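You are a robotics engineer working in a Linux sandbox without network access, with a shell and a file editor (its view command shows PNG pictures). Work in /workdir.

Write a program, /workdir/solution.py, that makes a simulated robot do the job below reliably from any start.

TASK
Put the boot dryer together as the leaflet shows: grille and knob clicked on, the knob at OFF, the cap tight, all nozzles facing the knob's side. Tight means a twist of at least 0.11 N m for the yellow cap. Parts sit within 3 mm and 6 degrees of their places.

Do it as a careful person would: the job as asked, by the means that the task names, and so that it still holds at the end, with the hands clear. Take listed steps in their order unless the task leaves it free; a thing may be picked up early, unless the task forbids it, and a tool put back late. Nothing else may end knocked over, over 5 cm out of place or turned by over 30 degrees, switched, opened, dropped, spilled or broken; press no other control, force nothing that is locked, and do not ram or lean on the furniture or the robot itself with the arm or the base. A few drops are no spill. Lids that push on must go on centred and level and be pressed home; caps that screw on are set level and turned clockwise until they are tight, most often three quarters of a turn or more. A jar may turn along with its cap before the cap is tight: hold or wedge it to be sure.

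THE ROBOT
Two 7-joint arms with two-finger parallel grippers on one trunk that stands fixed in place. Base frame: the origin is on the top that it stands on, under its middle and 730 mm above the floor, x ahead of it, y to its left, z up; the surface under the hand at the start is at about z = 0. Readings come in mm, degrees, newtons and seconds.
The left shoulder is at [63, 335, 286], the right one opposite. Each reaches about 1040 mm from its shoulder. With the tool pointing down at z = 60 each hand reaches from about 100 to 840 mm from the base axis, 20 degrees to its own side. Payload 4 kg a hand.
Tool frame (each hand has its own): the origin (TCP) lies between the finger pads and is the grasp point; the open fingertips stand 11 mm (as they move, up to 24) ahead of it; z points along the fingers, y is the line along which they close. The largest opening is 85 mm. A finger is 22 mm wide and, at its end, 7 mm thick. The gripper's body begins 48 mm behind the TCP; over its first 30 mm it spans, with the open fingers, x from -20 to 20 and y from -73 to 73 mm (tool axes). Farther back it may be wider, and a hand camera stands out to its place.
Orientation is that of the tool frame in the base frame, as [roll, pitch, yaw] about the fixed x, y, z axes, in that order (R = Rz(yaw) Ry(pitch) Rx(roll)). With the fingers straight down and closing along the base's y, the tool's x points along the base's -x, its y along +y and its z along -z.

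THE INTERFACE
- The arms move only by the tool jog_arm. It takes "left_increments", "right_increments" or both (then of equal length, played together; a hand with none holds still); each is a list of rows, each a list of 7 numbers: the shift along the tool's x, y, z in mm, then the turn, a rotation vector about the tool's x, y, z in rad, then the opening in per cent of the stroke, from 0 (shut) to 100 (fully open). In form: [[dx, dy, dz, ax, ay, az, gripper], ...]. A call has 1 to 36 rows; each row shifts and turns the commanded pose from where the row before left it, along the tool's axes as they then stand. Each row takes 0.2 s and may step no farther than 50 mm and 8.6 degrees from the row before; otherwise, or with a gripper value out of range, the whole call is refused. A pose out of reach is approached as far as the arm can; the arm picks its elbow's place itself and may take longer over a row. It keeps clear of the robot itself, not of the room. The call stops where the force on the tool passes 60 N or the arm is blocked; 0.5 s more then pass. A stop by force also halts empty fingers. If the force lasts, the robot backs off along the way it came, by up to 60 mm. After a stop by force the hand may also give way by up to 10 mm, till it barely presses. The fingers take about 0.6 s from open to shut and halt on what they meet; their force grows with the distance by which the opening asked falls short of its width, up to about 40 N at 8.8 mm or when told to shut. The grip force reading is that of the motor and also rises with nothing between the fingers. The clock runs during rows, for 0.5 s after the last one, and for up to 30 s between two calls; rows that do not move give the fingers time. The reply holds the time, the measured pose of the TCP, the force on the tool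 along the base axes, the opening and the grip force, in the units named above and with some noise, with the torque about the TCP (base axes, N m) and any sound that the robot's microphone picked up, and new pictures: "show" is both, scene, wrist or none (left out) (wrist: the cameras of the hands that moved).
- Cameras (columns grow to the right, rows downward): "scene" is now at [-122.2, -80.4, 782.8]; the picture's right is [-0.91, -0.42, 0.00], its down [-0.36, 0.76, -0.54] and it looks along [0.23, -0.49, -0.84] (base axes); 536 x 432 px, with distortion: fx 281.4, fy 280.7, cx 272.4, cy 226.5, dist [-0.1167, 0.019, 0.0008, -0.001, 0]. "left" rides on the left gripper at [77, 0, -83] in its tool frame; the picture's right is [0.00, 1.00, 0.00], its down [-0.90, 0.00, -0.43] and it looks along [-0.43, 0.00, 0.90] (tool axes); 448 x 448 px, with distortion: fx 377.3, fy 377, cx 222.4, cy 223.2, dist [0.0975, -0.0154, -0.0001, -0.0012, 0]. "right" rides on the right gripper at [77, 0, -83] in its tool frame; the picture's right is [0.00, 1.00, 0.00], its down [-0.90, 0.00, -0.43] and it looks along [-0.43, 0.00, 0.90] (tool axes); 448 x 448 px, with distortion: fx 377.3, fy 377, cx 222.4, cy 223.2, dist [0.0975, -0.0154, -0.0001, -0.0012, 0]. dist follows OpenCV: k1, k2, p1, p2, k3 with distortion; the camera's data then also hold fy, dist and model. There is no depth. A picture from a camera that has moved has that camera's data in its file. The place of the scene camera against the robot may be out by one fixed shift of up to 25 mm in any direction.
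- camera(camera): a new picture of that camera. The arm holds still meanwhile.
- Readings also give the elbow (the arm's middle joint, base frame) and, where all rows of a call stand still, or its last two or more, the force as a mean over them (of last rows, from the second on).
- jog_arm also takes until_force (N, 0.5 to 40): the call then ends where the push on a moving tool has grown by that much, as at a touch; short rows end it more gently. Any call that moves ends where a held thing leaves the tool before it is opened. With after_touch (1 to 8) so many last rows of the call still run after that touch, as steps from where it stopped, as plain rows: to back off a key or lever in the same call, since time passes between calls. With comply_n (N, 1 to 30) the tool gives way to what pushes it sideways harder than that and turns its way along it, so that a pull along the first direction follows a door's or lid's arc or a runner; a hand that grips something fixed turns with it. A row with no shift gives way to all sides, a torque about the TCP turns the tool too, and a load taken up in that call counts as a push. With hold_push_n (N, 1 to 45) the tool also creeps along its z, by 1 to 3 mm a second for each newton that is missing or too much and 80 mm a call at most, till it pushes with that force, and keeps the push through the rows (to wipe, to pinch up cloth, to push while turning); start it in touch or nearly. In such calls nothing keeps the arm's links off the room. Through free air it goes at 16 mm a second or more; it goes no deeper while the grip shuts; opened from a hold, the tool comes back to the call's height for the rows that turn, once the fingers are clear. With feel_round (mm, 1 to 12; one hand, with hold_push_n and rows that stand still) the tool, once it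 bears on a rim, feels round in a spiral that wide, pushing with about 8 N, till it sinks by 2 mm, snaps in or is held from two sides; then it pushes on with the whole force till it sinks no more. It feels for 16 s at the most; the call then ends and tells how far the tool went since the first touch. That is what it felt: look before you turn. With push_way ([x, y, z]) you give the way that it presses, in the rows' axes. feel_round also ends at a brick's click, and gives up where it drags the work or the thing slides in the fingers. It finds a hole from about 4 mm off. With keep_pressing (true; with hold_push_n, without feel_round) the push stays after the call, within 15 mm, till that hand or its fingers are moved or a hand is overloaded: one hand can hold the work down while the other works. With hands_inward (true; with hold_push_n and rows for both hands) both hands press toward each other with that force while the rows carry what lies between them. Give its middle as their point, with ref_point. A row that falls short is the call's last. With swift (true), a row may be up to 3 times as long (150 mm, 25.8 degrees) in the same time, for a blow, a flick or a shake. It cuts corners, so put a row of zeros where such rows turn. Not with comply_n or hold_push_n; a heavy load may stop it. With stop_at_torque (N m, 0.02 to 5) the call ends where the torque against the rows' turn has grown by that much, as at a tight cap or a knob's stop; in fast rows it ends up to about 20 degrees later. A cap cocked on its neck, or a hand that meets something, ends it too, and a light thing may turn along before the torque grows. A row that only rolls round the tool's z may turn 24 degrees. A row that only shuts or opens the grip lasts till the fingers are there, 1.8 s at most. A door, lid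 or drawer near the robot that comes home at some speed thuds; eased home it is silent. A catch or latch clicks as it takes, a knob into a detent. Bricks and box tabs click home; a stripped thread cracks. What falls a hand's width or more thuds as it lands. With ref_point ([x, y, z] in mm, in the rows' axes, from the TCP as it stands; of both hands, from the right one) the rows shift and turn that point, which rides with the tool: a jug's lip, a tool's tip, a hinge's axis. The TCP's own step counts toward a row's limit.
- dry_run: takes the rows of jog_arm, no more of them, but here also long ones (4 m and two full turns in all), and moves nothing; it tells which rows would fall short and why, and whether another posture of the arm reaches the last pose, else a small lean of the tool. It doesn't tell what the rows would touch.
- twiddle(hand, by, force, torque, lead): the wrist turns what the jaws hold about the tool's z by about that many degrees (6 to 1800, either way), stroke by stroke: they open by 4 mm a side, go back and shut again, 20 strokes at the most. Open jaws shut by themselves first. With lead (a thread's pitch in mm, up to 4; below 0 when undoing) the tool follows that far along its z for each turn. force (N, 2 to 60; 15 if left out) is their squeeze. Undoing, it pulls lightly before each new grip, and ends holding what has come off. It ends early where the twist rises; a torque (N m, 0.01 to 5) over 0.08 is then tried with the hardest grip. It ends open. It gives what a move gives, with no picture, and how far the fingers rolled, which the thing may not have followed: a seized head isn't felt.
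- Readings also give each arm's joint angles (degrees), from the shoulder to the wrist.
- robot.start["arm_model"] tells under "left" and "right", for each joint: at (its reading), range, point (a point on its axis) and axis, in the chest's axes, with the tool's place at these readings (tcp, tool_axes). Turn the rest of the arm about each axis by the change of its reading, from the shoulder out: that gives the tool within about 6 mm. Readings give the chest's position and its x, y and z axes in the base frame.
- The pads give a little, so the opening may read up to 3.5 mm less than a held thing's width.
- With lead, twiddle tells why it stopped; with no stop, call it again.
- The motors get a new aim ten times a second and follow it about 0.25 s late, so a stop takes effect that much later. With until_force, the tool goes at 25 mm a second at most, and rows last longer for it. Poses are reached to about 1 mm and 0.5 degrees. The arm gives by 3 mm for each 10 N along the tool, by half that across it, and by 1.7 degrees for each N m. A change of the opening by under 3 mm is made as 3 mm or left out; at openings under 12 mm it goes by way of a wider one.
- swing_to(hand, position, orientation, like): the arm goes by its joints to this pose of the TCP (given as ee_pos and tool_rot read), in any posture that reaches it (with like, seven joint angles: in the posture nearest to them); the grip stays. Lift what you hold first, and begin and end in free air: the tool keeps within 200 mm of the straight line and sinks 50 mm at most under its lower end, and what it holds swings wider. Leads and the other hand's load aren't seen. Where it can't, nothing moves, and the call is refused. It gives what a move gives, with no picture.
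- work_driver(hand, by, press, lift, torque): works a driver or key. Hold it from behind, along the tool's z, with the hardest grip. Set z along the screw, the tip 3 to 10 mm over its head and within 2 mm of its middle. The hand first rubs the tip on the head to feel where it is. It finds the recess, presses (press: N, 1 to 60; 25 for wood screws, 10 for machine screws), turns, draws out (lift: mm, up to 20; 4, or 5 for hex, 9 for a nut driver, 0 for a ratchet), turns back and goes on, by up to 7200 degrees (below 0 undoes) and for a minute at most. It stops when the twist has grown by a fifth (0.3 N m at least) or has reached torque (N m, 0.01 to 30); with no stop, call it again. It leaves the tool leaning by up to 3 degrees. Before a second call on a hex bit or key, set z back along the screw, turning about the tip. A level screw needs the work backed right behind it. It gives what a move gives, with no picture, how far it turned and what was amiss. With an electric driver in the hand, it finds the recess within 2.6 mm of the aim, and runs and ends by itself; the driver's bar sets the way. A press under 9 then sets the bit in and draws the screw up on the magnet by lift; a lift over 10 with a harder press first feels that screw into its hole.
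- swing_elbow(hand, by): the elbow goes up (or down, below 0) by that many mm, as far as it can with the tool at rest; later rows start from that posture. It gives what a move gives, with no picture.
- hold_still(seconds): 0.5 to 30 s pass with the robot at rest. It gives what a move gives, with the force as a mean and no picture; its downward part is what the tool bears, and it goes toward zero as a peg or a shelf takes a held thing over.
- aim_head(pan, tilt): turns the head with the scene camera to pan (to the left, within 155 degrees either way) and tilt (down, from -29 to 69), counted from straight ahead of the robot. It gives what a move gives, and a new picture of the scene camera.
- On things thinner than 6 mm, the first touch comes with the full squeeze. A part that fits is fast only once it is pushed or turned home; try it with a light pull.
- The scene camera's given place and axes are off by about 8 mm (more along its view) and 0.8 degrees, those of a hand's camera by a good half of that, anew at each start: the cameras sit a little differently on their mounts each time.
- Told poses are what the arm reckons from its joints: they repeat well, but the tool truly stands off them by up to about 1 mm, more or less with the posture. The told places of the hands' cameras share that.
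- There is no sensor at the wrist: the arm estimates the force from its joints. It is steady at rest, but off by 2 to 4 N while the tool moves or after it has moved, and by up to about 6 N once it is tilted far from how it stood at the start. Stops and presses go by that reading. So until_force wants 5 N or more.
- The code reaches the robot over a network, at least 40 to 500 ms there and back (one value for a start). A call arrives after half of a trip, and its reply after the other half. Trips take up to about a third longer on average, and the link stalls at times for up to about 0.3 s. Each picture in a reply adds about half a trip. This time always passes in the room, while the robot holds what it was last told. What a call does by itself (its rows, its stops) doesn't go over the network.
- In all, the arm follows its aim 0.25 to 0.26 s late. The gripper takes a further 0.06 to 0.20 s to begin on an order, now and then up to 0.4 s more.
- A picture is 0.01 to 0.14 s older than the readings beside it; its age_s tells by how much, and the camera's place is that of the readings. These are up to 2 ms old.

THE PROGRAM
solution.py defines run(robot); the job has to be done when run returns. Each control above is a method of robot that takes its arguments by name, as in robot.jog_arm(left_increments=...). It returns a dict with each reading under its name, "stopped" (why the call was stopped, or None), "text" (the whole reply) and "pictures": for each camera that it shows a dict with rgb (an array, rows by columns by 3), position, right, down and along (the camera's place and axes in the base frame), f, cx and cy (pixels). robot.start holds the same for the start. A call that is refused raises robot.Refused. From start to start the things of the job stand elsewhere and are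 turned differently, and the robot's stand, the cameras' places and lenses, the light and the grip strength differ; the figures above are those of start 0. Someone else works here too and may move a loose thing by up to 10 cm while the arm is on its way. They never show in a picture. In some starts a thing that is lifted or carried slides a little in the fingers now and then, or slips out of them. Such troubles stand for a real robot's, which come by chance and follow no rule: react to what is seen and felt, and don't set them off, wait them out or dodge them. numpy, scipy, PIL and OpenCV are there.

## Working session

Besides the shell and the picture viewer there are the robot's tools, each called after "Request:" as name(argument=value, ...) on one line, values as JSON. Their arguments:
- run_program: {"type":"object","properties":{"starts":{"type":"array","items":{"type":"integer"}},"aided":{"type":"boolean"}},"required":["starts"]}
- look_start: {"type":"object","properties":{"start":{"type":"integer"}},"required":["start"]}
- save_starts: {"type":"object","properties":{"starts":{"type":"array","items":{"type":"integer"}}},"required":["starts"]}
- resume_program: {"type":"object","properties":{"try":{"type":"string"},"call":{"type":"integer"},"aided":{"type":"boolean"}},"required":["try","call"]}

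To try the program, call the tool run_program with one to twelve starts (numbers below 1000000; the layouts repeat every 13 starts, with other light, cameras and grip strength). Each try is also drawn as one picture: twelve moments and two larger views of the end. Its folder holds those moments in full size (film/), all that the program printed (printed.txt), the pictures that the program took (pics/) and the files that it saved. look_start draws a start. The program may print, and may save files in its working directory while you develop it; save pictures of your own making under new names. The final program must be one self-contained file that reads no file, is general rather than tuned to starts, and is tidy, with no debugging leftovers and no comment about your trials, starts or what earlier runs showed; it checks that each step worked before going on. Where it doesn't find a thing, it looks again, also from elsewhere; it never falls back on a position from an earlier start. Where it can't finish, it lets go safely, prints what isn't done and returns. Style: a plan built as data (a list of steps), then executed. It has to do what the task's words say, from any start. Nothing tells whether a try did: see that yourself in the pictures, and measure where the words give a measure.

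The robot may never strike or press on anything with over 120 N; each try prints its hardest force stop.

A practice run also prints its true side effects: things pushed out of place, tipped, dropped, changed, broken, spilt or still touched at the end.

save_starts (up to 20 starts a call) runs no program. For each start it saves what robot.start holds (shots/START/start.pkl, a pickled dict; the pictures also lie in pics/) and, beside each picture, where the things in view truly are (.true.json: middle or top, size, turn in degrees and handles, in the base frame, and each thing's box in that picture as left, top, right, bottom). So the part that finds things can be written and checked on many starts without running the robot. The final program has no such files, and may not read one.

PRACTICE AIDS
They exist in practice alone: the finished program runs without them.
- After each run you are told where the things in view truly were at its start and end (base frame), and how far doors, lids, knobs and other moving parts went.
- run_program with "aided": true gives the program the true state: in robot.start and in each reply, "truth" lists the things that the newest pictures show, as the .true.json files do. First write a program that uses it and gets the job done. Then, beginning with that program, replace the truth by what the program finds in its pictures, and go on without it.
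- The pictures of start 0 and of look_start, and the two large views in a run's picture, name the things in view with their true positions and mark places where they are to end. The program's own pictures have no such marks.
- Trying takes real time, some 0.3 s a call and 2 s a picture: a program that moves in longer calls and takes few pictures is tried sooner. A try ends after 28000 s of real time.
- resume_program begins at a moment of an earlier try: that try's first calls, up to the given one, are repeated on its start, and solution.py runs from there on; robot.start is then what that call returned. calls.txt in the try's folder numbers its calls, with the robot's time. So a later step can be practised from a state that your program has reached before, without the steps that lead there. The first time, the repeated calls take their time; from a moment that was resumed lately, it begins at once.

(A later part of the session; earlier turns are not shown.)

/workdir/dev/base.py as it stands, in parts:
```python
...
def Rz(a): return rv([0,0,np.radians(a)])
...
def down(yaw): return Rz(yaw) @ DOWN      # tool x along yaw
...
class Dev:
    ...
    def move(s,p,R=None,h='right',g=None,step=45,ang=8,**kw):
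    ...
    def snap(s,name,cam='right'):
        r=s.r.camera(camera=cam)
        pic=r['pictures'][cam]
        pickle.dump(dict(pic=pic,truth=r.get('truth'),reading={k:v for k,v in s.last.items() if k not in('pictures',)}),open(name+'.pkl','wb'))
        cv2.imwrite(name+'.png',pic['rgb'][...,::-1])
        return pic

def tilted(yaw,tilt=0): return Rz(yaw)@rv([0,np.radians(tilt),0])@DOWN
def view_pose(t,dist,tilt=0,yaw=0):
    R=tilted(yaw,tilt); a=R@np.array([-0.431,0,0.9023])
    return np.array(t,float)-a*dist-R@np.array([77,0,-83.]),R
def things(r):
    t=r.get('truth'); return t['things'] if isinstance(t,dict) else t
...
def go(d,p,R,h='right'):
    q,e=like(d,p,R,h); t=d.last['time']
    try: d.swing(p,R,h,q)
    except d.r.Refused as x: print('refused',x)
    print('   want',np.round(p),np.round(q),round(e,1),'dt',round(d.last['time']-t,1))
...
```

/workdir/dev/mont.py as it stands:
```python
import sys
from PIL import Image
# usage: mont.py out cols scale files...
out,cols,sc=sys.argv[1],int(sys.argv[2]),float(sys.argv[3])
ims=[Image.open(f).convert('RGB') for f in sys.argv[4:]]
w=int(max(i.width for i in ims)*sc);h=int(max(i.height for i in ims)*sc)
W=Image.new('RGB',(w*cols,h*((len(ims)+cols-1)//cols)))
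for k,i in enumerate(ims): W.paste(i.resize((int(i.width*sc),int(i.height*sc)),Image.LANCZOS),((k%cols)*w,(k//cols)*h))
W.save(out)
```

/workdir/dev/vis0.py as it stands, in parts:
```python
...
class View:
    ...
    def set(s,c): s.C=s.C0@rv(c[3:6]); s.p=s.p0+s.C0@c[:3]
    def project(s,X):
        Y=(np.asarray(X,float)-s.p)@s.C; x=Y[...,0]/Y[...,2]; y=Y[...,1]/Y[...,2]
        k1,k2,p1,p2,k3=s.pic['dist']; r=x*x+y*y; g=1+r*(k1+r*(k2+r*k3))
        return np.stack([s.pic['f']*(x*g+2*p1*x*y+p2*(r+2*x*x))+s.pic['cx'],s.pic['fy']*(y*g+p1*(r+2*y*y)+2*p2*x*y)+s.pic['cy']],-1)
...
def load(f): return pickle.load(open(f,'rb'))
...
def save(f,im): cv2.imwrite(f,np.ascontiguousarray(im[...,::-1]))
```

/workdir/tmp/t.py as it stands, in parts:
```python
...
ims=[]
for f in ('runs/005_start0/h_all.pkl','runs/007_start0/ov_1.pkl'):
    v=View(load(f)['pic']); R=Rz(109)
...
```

View /workdir/tmp/m.png

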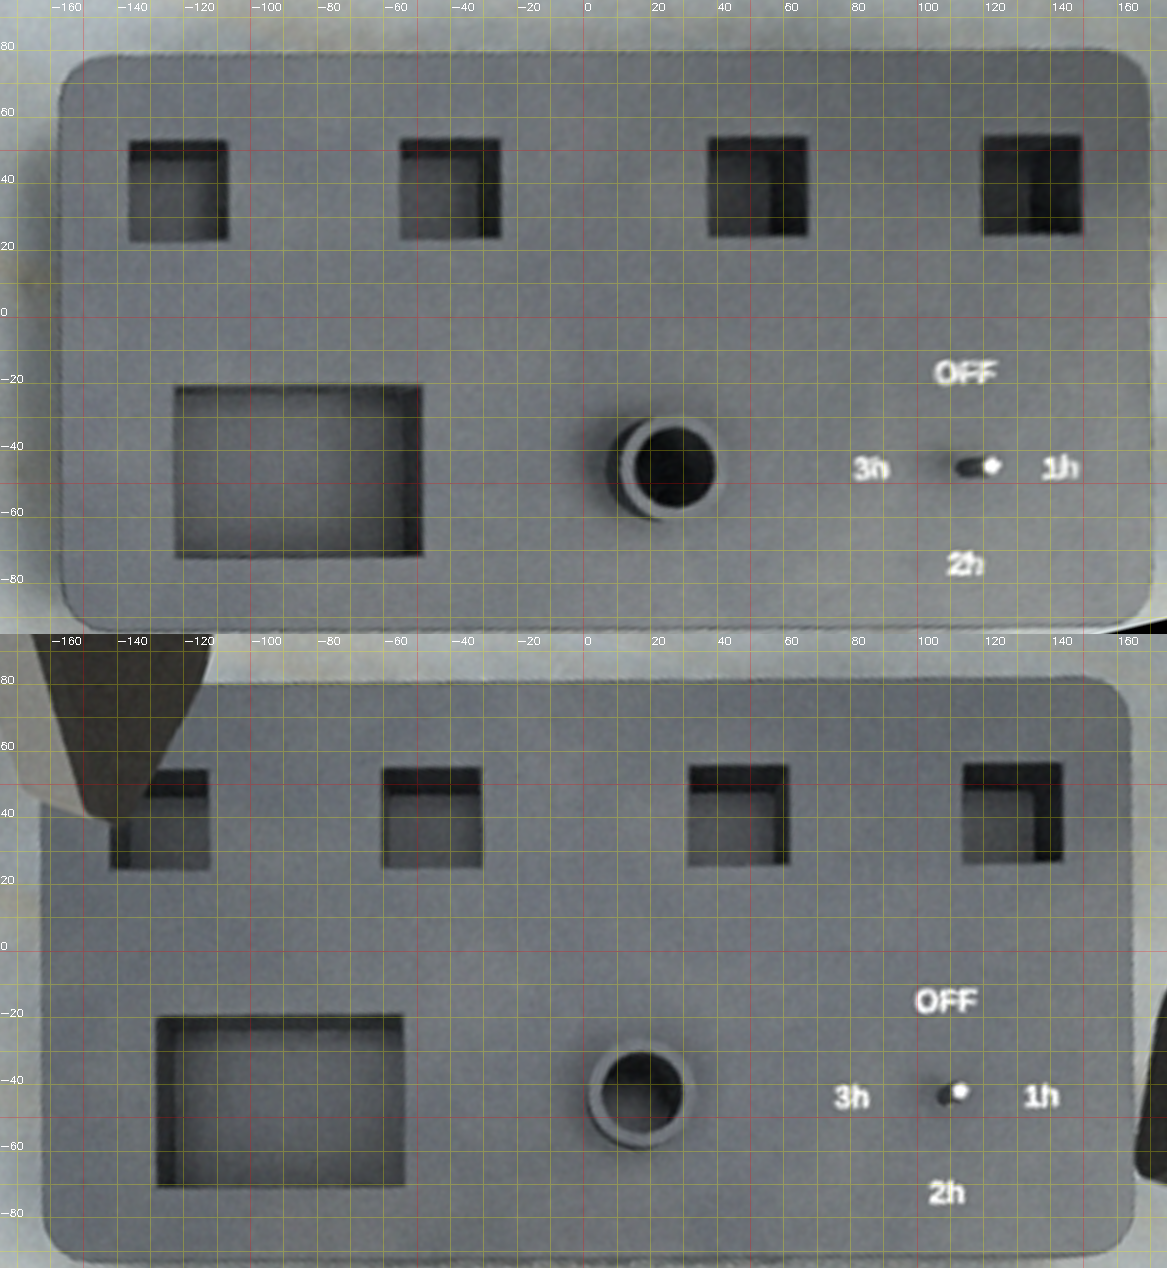

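```bash
cd /workdir; cat >> dev/vis0.py <<'EOF'
from scipy.ndimage import gaussian_filter1d
from scipy.optimize import least_squares
def seg(a,b,n):
    a,b=np.array(a,float),np.array(b,float); t=np.linspace(.12,.88,n)[:,None]
    return a+t*(b-a),np.tile((b-a)/np.linalg.norm(b-a),(n,1))
def cat(L): return np.vstack([l[0] for l in L]),np.vstack([l[1] for l in L])
def rect(cx,cy,z,w,h,n=6):
    c=[(cx-w/2,cy-h/2,z),(cx+w/2,cy-h/2,z),(cx+w/2,cy+h/2,z),(cx-w/2,cy+h/2,z)]
    return cat([seg(c[i],c[(i+1)%4],n) for i in range(4)])
def circ(cx,cy,z,r,n=24):
    a=np.arange(n)*2*np.pi/n
    return np.c_[cx+r*np.cos(a),cy+r*np.sin(a),z+0*a],np.c_[-np.sin(a),np.cos(a),0*a]
def edges(v,X,T,reach):
    uv=v.project(X); t=v.project(X+T*.5)-uv; t/=np.linalg.norm(t,axis=1)[:,None]; n=np.c_[-t[:,1],t[:,0]]
    s=np.arange(-reach-2,reach+2.01,.5)
    if not hasattr(v,'im'): v.im=np.sqrt(v.rgb.astype(np.float32)+4)
    P=(uv[:,None,None]+s[None,:,None,None]*n[:,None,None]+np.array([-1.5,0,1.5])[None,None,:,None]*t[:,None,None]).astype(np.float32).reshape(len(uv),-1,2)
    I=cv2.remap(v.im,P[...,0],P[...,1],cv2.INTER_LINEAR,borderMode=cv2.BORDER_REPLICATE).reshape(len(uv),len(s),3,3).mean(2)
    G=np.linalg.norm(gaussian_filter1d(I,1.3,axis=1,order=1),axis=2)*2
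    pk=(G[:,1:-1]>=G[:,:-2])&(G[:,1:-1]>G[:,2:])&(np.abs(s[1:-1])<=reach)
    sc=np.where(pk,np.minimum(G[:,1:-1],1.0)*np.exp(-.5*(s[1:-1]/reach/.7)**2),0); k=sc.argmax(1)+1; i=np.arange(len(uv))
    a,b,c=G[i,k-1],G[i,k],G[i,k+1]; d=s[k]+.25*(a-c)/np.minimum(a-2*b+c,-1e-9)
    ok=(sc.max(1)>0)&(b>.15)&(uv.min(1)>4)&(uv.max(1)<443)
    ok&=~((uv[:,1]>280)&((uv[:,0]<85)|(uv[:,0]>360)))
    return uv+d[:,None]*n,n,ok
EOF
cat > tmp/ba.py <<'EOF'
import sys; sys.path.insert(0,'dev')
from vis0 import *
np.set_printoptions(precision=2,suppress=True,linewidth=200)
fs=['runs/005_start0/%s.pkl'%n for n in('h_all','h_0','h_1','h_2','h_o1','h_o2','h_sock')]+['runs/007_start0/ov_1.pkl']
V=[View(load(f)['pic']) for f in fs]
names='hx hy yaw top so si sv sw ru rv rw rh nu nv nz no ni ku kv kz L W'.split()
x0=np.r_[np.zeros(6),[219,-591,109,66,125,45,45,29.4,-88,-40,73,50,18,-38,76,15.2,12,110,-38,76,320,170]]
def model(x):
    g=dict(zip(names,x[6:]))
    L=[rect(u,g['sv'],g['top'],g['sw'],g['sw']) for u in(-g['so'],-g['si'],g['si'],g['so'])]
    L+=[rect(g['ru'],g['rv'],g['top'],g['rw'],g['rh'],10),circ(g['nu'],g['nv'],g['nz'],g['ni']),circ(g['nu'],g['nv'],g['nz'],g['no']),circ(g['ku'],g['kv'],g['kz'],2,8),rect(0,0,g['top'],g['L'],g['W'],10)]
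    X,T=cat(L); R=Rz(g['yaw']); return X@R.T+[g['hx'],g['hy'],0],T@R.T
x=x0.copy(); x[2]=4
def run(x,reach,idx,per=None):
    X,T=model(x); E=[]
    for i,v in enumerate(V): v.set(x[:6]+(0 if per is None else per[i])); E.append(edges(v,X,T,reach))
    def f(y):
        z=x.copy(); z[idx]=y[:len(idx)]; X,_=model(z); r=[]; pp=y[len(idx):].reshape(-1,6)
        for i,(v,(t,n,ok)) in enumerate(zip(V,E)):
            v.set(z[:6]+pp[i]); r.append(((v.project(X)-t)*n).sum(1)[ok])
        return np.r_[np.concatenate(r),(pp/np.r_[[1.]*3,[.002]*3]).ravel()*1.0]
    s=least_squares(f,np.r_[x[idx],np.zeros(6*len(V)) if per is None else per.ravel()],loss='soft_l1',f_scale=.3,x_scale='jac')
    x=x.copy(); x[idx]=s.x[:len(idx)]; print(reach,np.median(np.abs(s.fun)),len(s.fun)); return x,s.x[len(idx):].reshape(-1,6)
per=None
for r in(14,14,10,8): x,per=run(x,r,list(range(10)),per)
for r in(6,4,3,2,2): x,per=run(x,r,list(range(len(x))),per)
print(x[:3],np.degrees(x[3:6])); print({k:round(float(a),2) for k,a in zip(names,x[6:])}); print(np.c_[per[:,:3],np.degrees(per[:,3:])])
np.save('tmp/corr0.npy',x[:6])
X,T=model(x); ims=[]
for v in V[:6]:
    im=v.rgb.copy()
    for p in v.project(X):
        if np.abs(p).max()<1e4: cv2.circle(im,(int(round(p[0])),int(round(p[1]))),1,(255,0,0),-1)
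    ims.append(im)
save('tmp/m.png',np.vstack([np.hstack(ims[:3]),np.hstack(ims[3:])]))
EOF
python3 tmp/ba.py
```

```text
14 0.9355196498679109 1256
14 0.7333907041239602 1311
10 0.6495032248101319 1319
8 0.6258494279160842 1320
6 0.30539802335480065 1311
4 0.2682120263939506 1304
3 0.23537279747181036 1281
2 0.22918503680115013 1257
2 0.21622900626565858 1252
[1.05 7.47 9.72] [0.17 0.28 0.24]
{'hx': 219.32, 'hy': -591.0, 'yaw': 109.15, 'top': 63.49, 'so': 125.21, 'si': 45.1, 'sv': 45.06, 'sw': 29.27, 'ru': -90.28, 'rv': -37.99, 'rw': 73.28, 'rh': 50.92, 'nu': 15.14, 'nv': -38.28, 'nz': 63.47, 'no': 14.94, 'ni': 11.77, 'ku': 106.65, 'kv': -39.14, 'kz': 67.19, 'L': 320.13, 'W': 170.19}
[[-0.09 -0.05  0.16 -0.02 -0.   -0.02]
 [-0.09  0.03  0.06 -0.03  0.01 -0.02]
 [-0.29 -0.33  0.47 -0.04  0.02  0.1 ]
 [-1.36  2.78 -2.77  1.68  0.   -0.52]
 [ 0.07 -0.05  0.11  0.01  0.01  0.03]
 [ 0.41  0.16 -0.1   0.01 -0.01  0.01]
 [ 0.25 -0.07  0.04  0.   -0.02  0.01]
 [ 0.21 -0.09 -0.25  0.   -0.02 -0.01]]
```

```bash
cd /workdir; python3 - <<'EOF'
s=open('tmp/ba.py').read()
s=s.replace("[219,-591,109,66,125,45,45,29.4,-88,-40,73,50,18,-38,76,15.2,12,110,-38,76,320,170]","[219,-591,109,64,125,45,45,29.3,-90,-38,73.2,51,15,-38,74,15,11.7,105,-38,76,320,170]")
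s=s.replace("x[2]=4","x[:6]=np.load('tmp/corr0.npy')").replace("for r in(14,14,10,8)","for r in(6,4)").replace("(6,4,3,2,2)","(4,3,2,2)")
open('tmp/ba.py','w').write(s)
EOF
python3 tmp/ba.py
```

```text
6 0.21068907867872008 1295
4 0.2038556711468517 1297
4 0.15459776939196976 1296
3 0.1462072735721444 1294
2 0.14521133322023866 1295
2 0.14707367518306985 1295
[ 1.14  6.62 10.  ] [0.04 0.27 0.17]
{'hx': 219.12, 'hy': -591.05, 'yaw': 109.26, 'top': 63.71, 'so': 125.07, 'si': 44.99, 'sv': 44.98, 'sw': 29.29, 'ru': -90.22, 'rv': -37.94, 'rw': 73.19, 'rh': 50.83, 'nu': 14.85, 'nv': -37.93, 'nz': 75.19, 'no': 15.19, 'ni': 11.57, 'ku': 104.95, 'kv': -38.03, 'kz': 75.13, 'L': 319.54, 'W': 169.87}
[[-0.12 -0.07  0.09 -0.02 -0.   -0.01]
 [-0.08  0.06 -0.05 -0.03  0.   -0.01]
 [-0.09 -0.09  0.12 -0.02 -0.02  0.03]
 [-0.   -0.08 -0.05  0.01  0.   -0.04]
 [ 0.03  0.11  0.01  0.05  0.    0.01]
 [ 0.04 -0.03 -0.16  0.    0.02  0.03]
 [ 0.04  0.15  0.15  0.03  0.01  0.01]
 [ 0.22 -0.03 -0.11 -0.02 -0.02 -0.01]]
```

View /workdir/tmp/m.png

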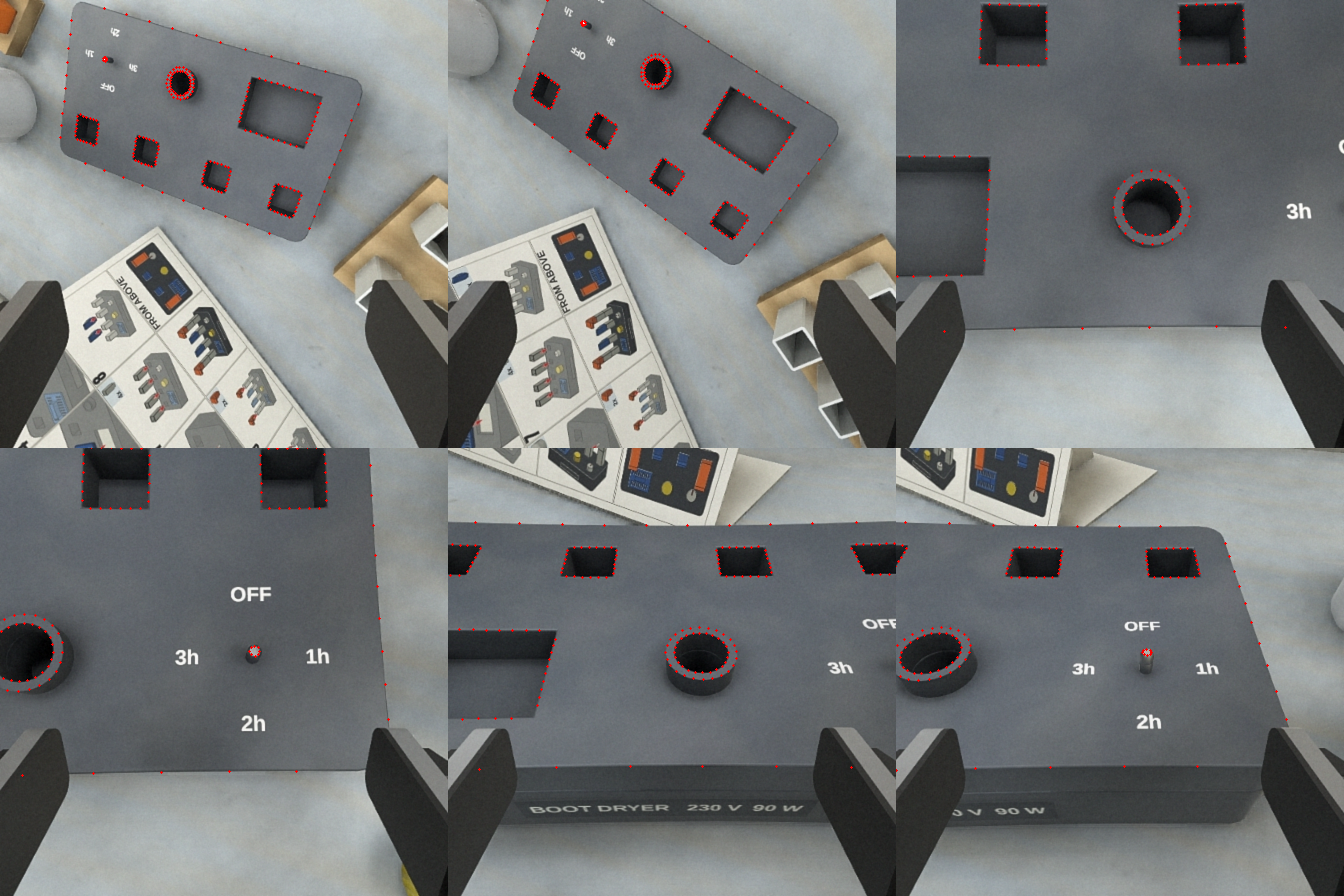

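```bash
cd /workdir
cat > dev/e2.py <<'EOF'
def grip(d,g,h='right'):
    d.grip[h]=g; d.last=d.r.jog_arm(**{h+'_increments':[[0,0,0,0,0,0,g]]*2}); print('grip',g,d.last[h+'_gripper_width'],d.last[h+'_grip_force'])
def run(robot):
    d=Dev(robot)
    th=things(robot.start)
    T={}
    for t in th: T.setdefault(t['name'],t)
    for i in range(4):
        r=robot.camera(camera='right') if i<2 else robot.hold_still(seconds=.5)
        print(r['right_ee_pos'],r['right_tool_rot'],r['right_ft_force'],r['pictures']['right']['position'] if i<2 else '')
    go(d,[380,-600,200],down(0))
    for g in(100,70,55,40,0):
        d.move([380,-600,36],g=g)
        d.move([380,-600,0],until_force=6,step=2)
        r=robot.hold_still(seconds=.5);print('touch',g,r['right_gripper_width'],r['right_ee_pos'],r['right_ft_force']); d.last=r
        d.move([380,-600,36])
    d.move([380,-600,200],g=100)
    for g in(100,70,40,0):
        grip(d,g); d.snap('fing_%d'%g)
    p,R=view_pose([400,-330,210],230,60,90)
    go(d,p,R,'left')
    def show(nm,tilt,zc):
        go(d,[400,-330,zc],tilted(0,tilt)); d.snap(nm+'_hand'); d.snap(nm+'_s1','left')
        go(d,[400,-330,zc],tilted(90,tilt)); d.snap(nm+'_s2','left')
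        go(d,[400,-360,210],tilted(90,-85+tilt)); d.snap(nm+'_u','left')
    def trip(nm,c,yaw,tilt,g,zc):
        R=tilted(yaw,tilt); c=np.array(c,float)
        go(d,[c[0],c[1],200],R); grip(d,g); d.move(c); d.snap(nm+'_pre'); grip(d,0); d.snap(nm+'_grip')
        d.move(c+[0,0,30],step=5); print(d.last['right_ft_force']); d.move([c[0],c[1],200])
        show(nm,tilt,zc)
        go(d,[c[0],c[1],200],R); d.move(c+[0,0,35]); d.move(c,until_force=10,step=3); grip(d,g); d.move([c[0],c[1],200])
    k=T['timer knob']['centre']; trip('knob',[k[0],k[1],28],0,0,70,235)
    k=T['yellow cap']['centre']; trip('cap',[k[0],k[1],30],0,0,70,235) if 0 else None
    k=T['blue grille']['centre']; trip('grille',[k[0],k[1],35],-83,0,35,235)
    trip('duct',[286,-860,92],-2,0,65,260)
    trip('blue',[175,-236,90],-5,30,65,260)
    trip('orange',[185,-168,90],-5,30,65,260)
EOF
cat dev/kin.py dev/base.py dev/e2.py > solution.py
```

```text
(no output)
```

Request:
run_program(starts=[0], aided=true)

```text
start 0: the program crashed; ended at 1 s after 1 calls; force stops 0; side effects: none; picture: runs/008_start0/film.png
truly, at the start (base frame, mm): fan housing middle [219.0, -591.0, 38.0], turned 109.0 degrees; air duct middle [202.0, -1001.0, 51.0], turned 88.0 degrees; air duct middle [284.0, -931.0, 51.0], turned 88.0 degrees; air duct middle [204.0, -929.0, 51.0], turned 88.0 degrees; air duct middle [286.0, -860.0, 51.0], turned 88.0 degrees; air duct middle [206.0, -857.0, 51.0], turned 88.0 degrees; orange boot nozzle middle [191.0, -306.0, 56.0], turned 85.0 degrees; blue shoe nozzle middle [175.0, -236.0, 59.0], turned 85.0 degrees; orange boot nozzle middle [204.0, -170.0, 56.0], turned 85.0 degrees; blue shoe nozzle middle [187.0, -100.0, 59.0], turned 85.0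 degrees; white filter middle [402.0, -954.0, 8.0], turned 96.0 degrees; green scent capsule middle [409.0, -394.0, 21.0], turned 61.0 degrees; blue grille middle [387.0, -856.0, 12.0], turned 97.0 degrees; yellow cap middle [286.0, -351.0, 13.0], turned 116.0 degrees; timer knob middle [293.0, -214.0, 9.0], turned 169.0 degrees; leaflet middle [-84.0, -789.0, 133.0], turned 76.0 degrees
truly, at the end (base frame, mm): fan housing middle [219.0, -591.0, 38.0], turned 109.0 degrees; air duct middle [202.0, -1001.0, 51.0], turned 88.0 degrees; air duct middle [284.0, -931.0, 51.0], turned 88.0 degrees; air duct middle [204.0, -929.0, 51.0], turned 88.0 degrees; air duct middle [286.0, -860.0, 51.0], turned 88.0 degrees; air duct middle [206.0, -857.0, 51.0], turned 88.0 degrees; orange boot nozzle middle [191.0, -306.0, 56.0], turned 85.0 degrees; blue shoe nozzle middle [175.0, -236.0, 59.0], turned 85.0 degrees; orange boot nozzle middle [204.0, -170.0, 56.0], turned 85.0 degrees; blue shoe nozzle middle [187.0, -100.0, 59.0], turned 85.0 degrees; white filter middle [402.0, -954.0, 8.0], turned 96.0 degrees; green scent capsule middle [409.0, -394.0, 21.0], turned 61.0 degrees; blue grille middle [387.0, -856.0, 12.0], turned 97.0 degrees; yellow cap middle [286.0, -351.0, 13.0], turned 116.0 degrees; timer knob middle [293.0, -214.0, 9.0], turned 169.0 degrees; leaflet middle [-84.0, -789.0, 133.0], turned 76.0 degrees
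Traceback (most recent call last):
  File "solution.py", line 124, in run
    print(r['right_ee_pos'],r['right_tool_rot'],r['right_ft_force'],r['pictures']['right']['position'] if i<2 else '')
          ~^^^^^^^^^^^^^^^^
KeyError: 'right_ee_pos'
```

```bash
cd /workdir; python3 - <<'EOF'
s=open('dev/e2.py').read()
s=s.replace("r=robot.camera(camera='right') if i<2 else robot.hold_still(seconds=.5)","r=robot.jog_arm(right_increments=[[0,0,0,0,0,0,100]],show='wrist') if i<3 else robot.hold_still(seconds=.5)").replace("range(4)","range(6)").replace("if i<2 else ''","if i<3 else robot.camera(camera='right')['pictures']['right']['position']")
open('dev/e2.py','w').write(s)
EOF
cat dev/kin.py dev/base.py dev/e2.py > solution.py
```

```text
(no output)
```

Request:
run_program(starts=[0], aided=true)

```text
start 0: the program ran to its end; ended at 313 s after 142 calls; force stops 1, the hardest at 60 N; side effects: none; picture: runs/009_start0/film.png
truly, at the start (base frame, mm): fan housing middle [219.0, -591.0, 38.0], turned 109.0 degrees; air duct middle [202.0, -1001.0, 51.0], turned 88.0 degrees; air duct middle [284.0, -931.0, 51.0], turned 88.0 degrees; air duct middle [204.0, -929.0, 51.0], turned 88.0 degrees; air duct middle [286.0, -860.0, 51.0], turned 88.0 degrees; air duct middle [206.0, -857.0, 51.0], turned 88.0 degrees; orange boot nozzle middle [191.0, -306.0, 56.0], turned 85.0 degrees; blue shoe nozzle middle [175.0, -236.0, 59.0], turned 85.0 degrees; orange boot nozzle middle [204.0, -170.0, 56.0], turned 85.0 degrees; blue shoe nozzle middle [187.0, -100.0, 59.0], turned 85.0 degrees; white filter middle [402.0, -954.0, 8.0], turned 96.0 degrees; green scent capsule middle [409.0, -394.0, 21.0], turned 61.0 degrees; blue grille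 middle [387.0, -856.0, 12.0], turned 97.0 degrees; yellow cap middle [286.0, -351.0, 13.0], turned 116.0 degrees; timer knob middle [293.0, -214.0, 9.0], turned 169.0 degrees; leaflet middle [-84.0, -789.0, 133.0], turned 76.0 degrees
truly, at the end (base frame, mm): fan housing middle [219.0, -591.0, 38.0], turned 109.0 degrees; air duct middle [281.0, -1003.0, 51.0], turned 88.0 degrees; air duct middle [201.0, -1001.0, 51.0], turned 88.0 degrees; air duct middle [283.0, -931.0, 51.0], turned 88.0 degrees; air duct middle [203.0, -929.0, 51.0], turned 88.0 degrees; air duct middle [272.0, -860.0, 57.0], turned 88.0 degrees; air duct middle [205.0, -857.0, 51.0], turned 88.0 degrees; orange boot nozzle middle [191.0, -306.0, 56.0], turned 85.0 degrees; blue shoe nozzle middle [174.0, -237.0, 59.0], turned 85.0 degrees; orange boot nozzle middle [281.0, -233.0, 17.0], turned 101.0 degrees; blue shoe nozzle middle [187.0, -100.0, 59.0], turned 85.0 degrees; white filter middle [402.0, -954.0, 8.0], turned 96.0 degrees; green scent capsule middle [409.0, -394.0, 21.0], turned 61.0 degrees; blue grille middle [432.0, -722.0, 12.0], turned -82.0 degrees; yellow cap middle [286.0, -351.0, 13.0], turned 116.0 degrees; timer knob middle [294.0, -188.0, 9.0], turned 172.0 degrees
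  0. ] 0.2 [15.9, 9.5, -0.5, 128.3, -11.0, 70.8, -15.0]
swing [400.0, -330.1, 259.6] [0.3, 29.5, 1.0, 83.9, -0.4, 96.8, 0.7] None
   want [ 400 -330  260] [-0. 29. -0. 84.  0. 97.  0.] 0.0 dt 3.0
swing [399.6, -329.6, 260.1] [23.5, 14.6, -1.1, 107.0, 28.5, 74.0, 53.7] None
   want [ 400 -330  260] [ 24.  15.   0. 107.  28.  74.  54.] 0.0 dt 4.9
swing [400.1, -359.9, 209.6] [-41.5, 35.3, -2.3, 105.2, -38.4, 83.0, 149.7] None
   want [ 400 -360  210] [-40.  35.  -0. 105. -39.  84. 151.] 0.0 dt 7.3
swing [175.0, -235.4, 200.2] [14.2, 9.4, -2.8, 128.2, -10.8, 70.7, -15.9] None
   want [ 175. -236.  200.] [ 16.  10.  -0. 128. -11.  71. -15.] 0.0 dt 10.9
move right [ 175. -236.  125.] err [-0.8 -0.1  0.2] 0.1 [15.8, 20.6, -1.0, 134.7, -12.7, 53.3, -11.5]
move right [ 175. -236.   90.] err [ 0.1 -0.3  0.2] 0.2 [15.3, 27.3, -1.5, 136.4, -14.0, 45.4, -9.3]
grip 65 55.2 0.0
move right [ 175. -236.  200.] err [ 0.1 -0.8  0.3] 0.3 [15.7, 9.3, -0.9, 128.3, -10.9, 70.7, -15.3]
swing [184.9, -167.1, 200.1] [27.2, 13.7, -1.2, 122.4, -16.4, 70.5, -24.1] None
   want [ 185. -168.  200.] [ 28.  14.  -0. 123. -17.  70. -23.] 0.0 dt 1.6
grip 65 55.2 0.1
move right [ 185. -168.   90.] err [-1.3 -1.2  0.6] 0.6 [26.2, 28.8, -2.4, 130.7, -20.0, 47.3, -16.2]
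grip 0 33.6 39.7
move right [ 185. -168.  120.] err [ 1.9  0.5 -0.1] 0.9 [26.1, 24.9, -2.0, 128.2, -18.7, 54.4, -18.2]
[0.7, -0.7, -2.4]
move right [ 185. -168.  200.] err [-0.7  0.1  0.2] 0.4 [26.6, 13.5, -1.7, 122.6, -16.4, 70.4, -24.2]
swing [400.2, -330.6, 259.5] [-0.1, 29.2, 0.3, 84.2, -0.1, 96.4, 0.6] None
   want [ 400 -330  260] [-0. 29. -0. 84.  0. 97.  0.] 0.0 dt 2.8
swing [400.0, -330.0, 259.6] [23.5, 14.8, -1.1, 107.0, 28.7, 74.0, 53.5] None
   want [ 400 -330  260] [ 24.  15.   0. 107.  28.  74.  54.] 0.0 dt 4.9
swing [400.1, -359.8, 209.4] [-41.3, 35.3, -2.2, 105.0, -38.2, 83.1, 149.4] None
   want [ 400 -360  210] [-40.  35.  -0. 105. -39.  84. 151.] 0.0 dt 7.4
swing [269.9, -191.7, 205.6] [24.0, 1.0, -9.8, 126.5, 0.9, 53.1, -5.5] stopped (right hand): the held thing left the tool; the commanded pose is now the measured one
   want [ 185. -168.  200.] [ 28.  14.  -0. 123. -17.  70. -23.] 0.0 dt 9.2
move right [ 185. -168.  125.] err [-0.7  0.2 -0.1] 0.1 [36.0, 7.3, -18.4, 142.1, 5.1, 31.9, -29.7]
move right [ 185. -168.   90.] err [ 0.5 -0.4  0.1] 0.1 [24.4, 17.1, -33.7, 145.1, 25.0, 23.3, -51.4]
grip 65 55.2 0.1
move right [ 185. -168.  200.] err [ 0.1  0.2 -0.6] 0.1 [4.7, -5.8, -42.9, 132.6, -4.5, 52.3, -15.7]
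```

```bash
cd /workdir; grep -v '^move\|^swing\|want' runs/009_start0/printed.txt; grep -c . runs/009_start0/printed.txt
```

```text
[64.9, -802.4, 291.9] [-180.0, 0.0, 180.0] [0.1, 0.0, -0.2] [ -12.4 -802.4  374.1]
[64.9, -802.3, 291.9] [-180.0, 0.0, 180.0] [0.0, 0.0, 0.1] [ -12.4 -802.3  374.1]
[64.9, -802.3, 291.9] [-180.0, 0.0, 180.0] [0.0, 0.1, -0.2] [ -12.4 -802.3  374.1]
[64.9, -802.4, 291.9] [-180.0, 0.0, 180.0] [0.1, 0.0, -0.2] [ -12.4 -802.3  374.1]
[64.9, -802.3, 291.9] [-180.0, 0.0, 180.0] [0.0, 0.1, -0.2] [ -12.4 -802.3  374.1]
[64.9, -802.3, 291.9] [-180.0, 0.0, 180.0] [0.1, 0.0, -0.1] [ -12.4 -802.3  374.1]
STOP stopped in row 15 (right hand): the force on the tool changed by as much as was asked; the commanded pose now lies on the row's line, as far along as the tool got
touch 100 85.2 [379.7, -600.0, 10.8] [0.9, 1.9, 0.8]
STOP stopped in row 12 (right hand): the force on the tool changed by as much as was asked; the commanded pose now lies on the row's line, as far along as the tool got
touch 70 60.4 [380.4, -599.3, 18.9] [0.9, 1.6, -0.8]
STOP stopped in row 10 (right hand): the force on the tool changed by as much as was asked; the commanded pose now lies on the row's line, as far along as the tool got
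touch 55 47.2 [380.1, -601.1, 21.6] [0.1, 0.3, -0.4]
STOP stopped in row 9 (right hand): the force on the tool changed by as much as was asked; the commanded pose now lies on the row's line, as far along as the tool got
touch 40 34.4 [380.1, -600.9, 23.3] [-0.1, 0.5, -1.0]
STOP stopped in row 8 (right hand): the force on the tool changed by as much as was asked; the commanded pose now lies on the row's line, as far along as the tool got
touch 0 0.0 [379.8, -600.4, 23.9] [0.3, 1.0, -0.1]
grip 100 85.2 0.1
grip 70 59.2 0.1
grip 40 34.4 0.0
grip 0 0.0 28.6
grip 70 60.0 0.0
STOP stopped in row 4 (left hand): the arm was blocked; the commanded pose is now the measured one
grip 0 0.0 32.2
[-1.1, 1.7, -1.3]
STOP stopped in row 9 (right hand): the force on the tool changed by as much as was asked (hand on the other arm); the commanded pose now lies on the row's line, as far along as the tool got
grip 70 60.0 0.1
grip 35 30.0 0.1
grip 0 12.0 39.6
[1.2, 0.2, -2.3]
refused it found no way there; nothing moved
grip 35 29.6 0.0
grip 65 55.6 0.1
grip 0 34.8 39.7
[1.4, 0.8, -2.5]
grip 65 55.6 0.1
grip 65 55.6 0.1
grip 0 33.6 39.8
[0.4, 1.7, -2.6]
grip 65 55.2 0.0
grip 65 55.2 0.1
grip 0 33.6 39.7
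[0.7, -0.7, -2.4]
grip 65 55.2 0.1
142
```

```bash
cd /workdir; sed -n 30,100p runs/009_start0/printed.txt | grep -v '^   want' | cut -c1-150; cd runs/009_start0; ls *.png | tr '\n' ' '
```

```text
STOP stopped in row 8 (right hand): the force on the tool changed by as much as was asked; the commanded pose now lies on the row's line, as far along
move right [ 380 -600    0] err [-0.3 -0.3 23.9] 0.1 [-41.1, 39.7, -1.0, 111.9, 1.2, 28.3, 39.1]
touch 0 0.0 [379.8, -600.4, 23.9] [0.3, 1.0, -0.1]
move right [ 380 -600   36] err [ 0.3  0.7 -0.1] 0.1 [-41.0, 38.1, -1.1, 111.7, 1.2, 30.0, 39.0]
move right [ 380 -600  200] err [-0.3 -0.2  0.1] 0.2 [-41.5, 21.3, -1.6, 101.1, 0.8, 57.5, 39.5]
grip 100 85.2 0.1
grip 70 59.2 0.1
grip 40 34.4 0.0
grip 0 0.0 28.6
swing [399.7, -210.7, 253.4] [37.4, 32.4, -1.8, 105.5, -95.0, 41.9, -50.5] None
swing [293.2, -213.6, 200.1] [22.3, 2.4, -4.3, 126.3, 0.4, 51.5, -26.6] None
grip 70 60.0 0.0
STOP stopped in row 4 (left hand): the arm was blocked; the commanded pose is now the measured one
move right [ 293. -214.   28.] err [ 4.3  1.7 11.3] 4.2 [20.7, 27.8, -4.1, 143.1, 0.7, 5.6, -25.7]
grip 0 0.0 32.2
move right [ 293. -214.   58.] err [ 0.2 -0.9  0.2] 0.0 [22.7, 23.6, -2.7, 142.1, 0.6, 11.6, -26.4]
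[-1.1, 1.7, -1.3]
move right [ 293. -214.  200.] err [-0.4 -0.1 -0.3] 0.2 [21.1, 0.1, -4.0, 128.9, -1.2, 48.2, -24.9]
swing [399.9, -330.1, 235.4] [0.8, 9.0, 1.3, 110.8, -0.3, 60.0, 0.7] None
swing [399.8, -330.4, 234.9] [-0.8, 9.3, -0.4, 110.7, -0.1, 60.1, 90.3] None
swing [399.8, -360.0, 209.9] [-46.7, 55.8, -2.5, 99.5, -45.4, 101.1, 161.2] None
swing [293.7, -214.1, 199.8] [23.5, 2.4, -2.8, 126.4, 0.2, 51.5, -26.1] None
move right [ 293. -214.   63.] err [-1.3  0.4 -0.1] 0.3 [25.0, 23.3, -1.8, 139.3, 2.5, 17.5, -29.1]
STOP stopped in row 9 (right hand): the force on the tool changed by as much as was asked (hand on the other arm); the commanded pose now lies on the 
move right [ 293. -214.   28.] err [ 0.7  0.  15.4] 0.6 [24.7, 27.3, -1.5, 140.5, 2.7, 11.8, -28.8]
grip 70 60.0 0.1
move right [ 293. -214.  200.] err [ 0.1  0.9 -0.6] 0.1 [22.7, 2.3, -3.7, 126.6, 0.1, 51.1, -26.4]
swing [387.2, -855.9, 200.0] [-58.4, 47.9, -0.3, 52.9, 0.0, 79.6, -24.6] None
grip 35 30.0 0.1
move right [ 387. -856.   35.] err [ 0.9 -1.1  0.5] 0.2 [-58.0, 57.5, 0.6, 64.6, -0.7, 58.0, -24.2]
grip 0 12.0 39.6
move right [ 387. -856.   65.] err [-0.8 -0.5  0.3] 0.1 [-58.0, 55.0, 0.8, 64.1, -0.8, 61.0, -24.0]
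[1.2, 0.2, -2.3]
move right [ 387. -856.  200.] err [-0.1  0.1 -0.8] 0.1 [-58.3, 47.7, -0.1, 53.4, 0.0, 79.0, -24.6]
swing [399.2, -329.8, 235.0] [-1.7, 9.2, -1.9, 110.7, 0.4, 60.2, -0.4] None
swing [399.7, -330.1, 234.6] [-4.0, 9.3, -4.3, 110.7, 0.8, 60.0, 89.1] None
swing [400.0, -360.3, 210.1] [-46.6, 55.8, -2.3, 99.5, -45.5, 101.2, 161.2] None
refused it found no way there; nothing moved
move right [ 387. -856.   70.] err [  7.9 265.7  74.6] 0.4 [-77.2, 91.4, -61.6, 48.0, -0.8, 117.7, 117.8]
move right [ 387. -856.   35.] err [-40.6  89.3  74.6] 31.0 [-87.5, 91.4, -56.5, 26.4, -0.7, 117.2, 123.5]
grip 35 29.6 0.0
move right [ 387. -856.  200.] err [-40.2  86.9 -87.5] 0.2 [-87.2, 91.6, -56.6, 25.2, -1.1, 118.0, 123.0]
swing [286.0, -859.7, 199.7] [-67.0, 40.9, -0.1, 66.7, 0.2, 72.3, 65.0] None
grip 65 55.6 0.1
move right [ 286. -860.   92.] err [ 0.  -0.3  0. ] 0.0 [-67.0, 47.5, -0.1, 75.0, 0.2, 57.4, 64.9]
grip 0 34.8 39.7
move right [ 286. -860.  122.] err [-0.3  0.4  0.2] 0.1 [-67.0, 45.2, -0.1, 73.4, 0.2, 61.2, 65.0]
[1.4, 0.8, -2.5]
move right [ 286. -860.  200.] err [ 0.1 -0.4  0.2] 0.1 [-67.0, 40.9, 0.0, 66.5, 0.2, 72.4, 65.0]
swing [400.2, -329.4, 260.0] [-2.1, 7.7, -2.3, 107.3, 0.3, 65.1, -0.4] None
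swing [399.9, -330.2, 259.7] [-1.8, 7.6, -1.5, 107.6, -0.1, 64.9, 90.0] None
swing [400.1, -360.0, 210.0] [-46.7, 55.7, -2.6, 99.4, -45.3, 101.0, 160.8] None
swing [286.5, -860.1, 200.0] [-66.8, 41.0, 0.4, 66.4, -0.2, 72.6, 65.3] None
move right [ 286. -860.  127.] err [-0.6  0.6  0. ] 0.0 [-66.9, 44.9, 0.3, 73.1, -0.2, 61.9, 65.3]
move right [ 286. -860.   92.] err [ 0.2  0.6 -0.2] 0.1 [-66.8, 47.5, 0.4, 74.8, -0.2, 57.7, 65.3]
blue_grip.png blue_hand.png blue_pre.png blue_s1.png blue_s2.png blue_u.png duct_grip.png duct_hand.png duct_pre.png duct_s1.png duct_s2.png duct_u.png film.png fing_0.png fing_100.png fing_40.png fing_70.png grille_grip.png grille_hand.png grille_pre.png grille_s1.png grille_s2.png grille_u.png knob_grip.png knob_hand.png knob_pre.png knob_s1.png knob_s2.png knob_u.png orange_grip.png orange_hand.png orange_pre.png orange_s1.png orange_s2.png orange_u.png 
```

View /workdir/runs/009_start0/film.png

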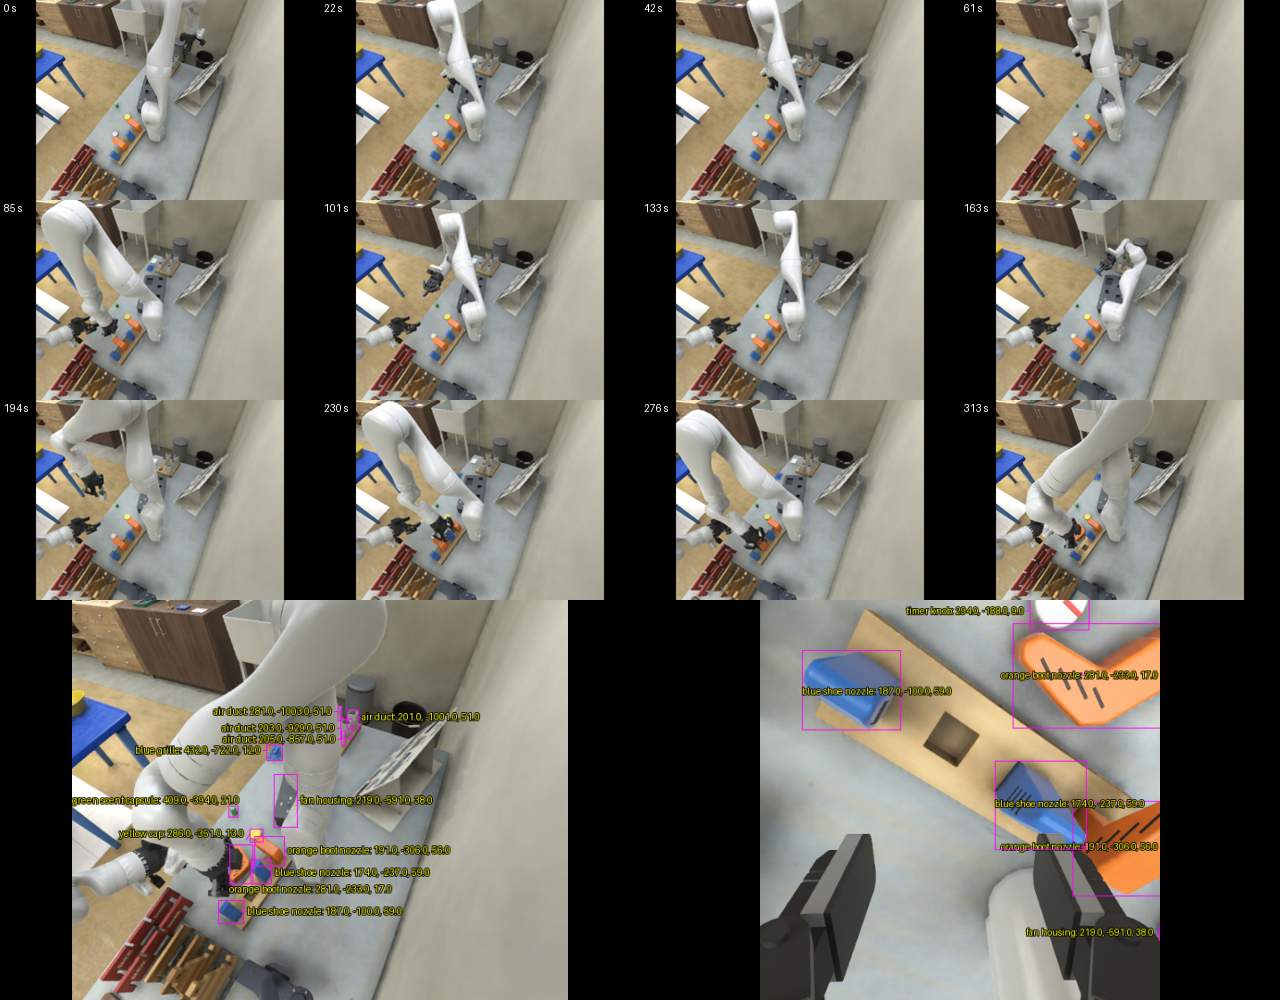

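```bash
cd /workdir
cd runs/009_start0; python3 -c "
from PIL import Image
import glob
for f in glob.glob('*_s?.png')+glob.glob('*_u.png'):
    Image.open(f).rotate(180).save('../../tmp/r_'+f)
"; python3 ../../dev/mont.py ../../tmp/m.png 4 0.85 $(for n in grille duct blue orange; do echo ${n}_hand.png ../../tmp/r_${n}_s1.png ../../tmp/r_${n}_s2.png ../../tmp/r_${n}_u.png; done)
```

```text
(no output)
```

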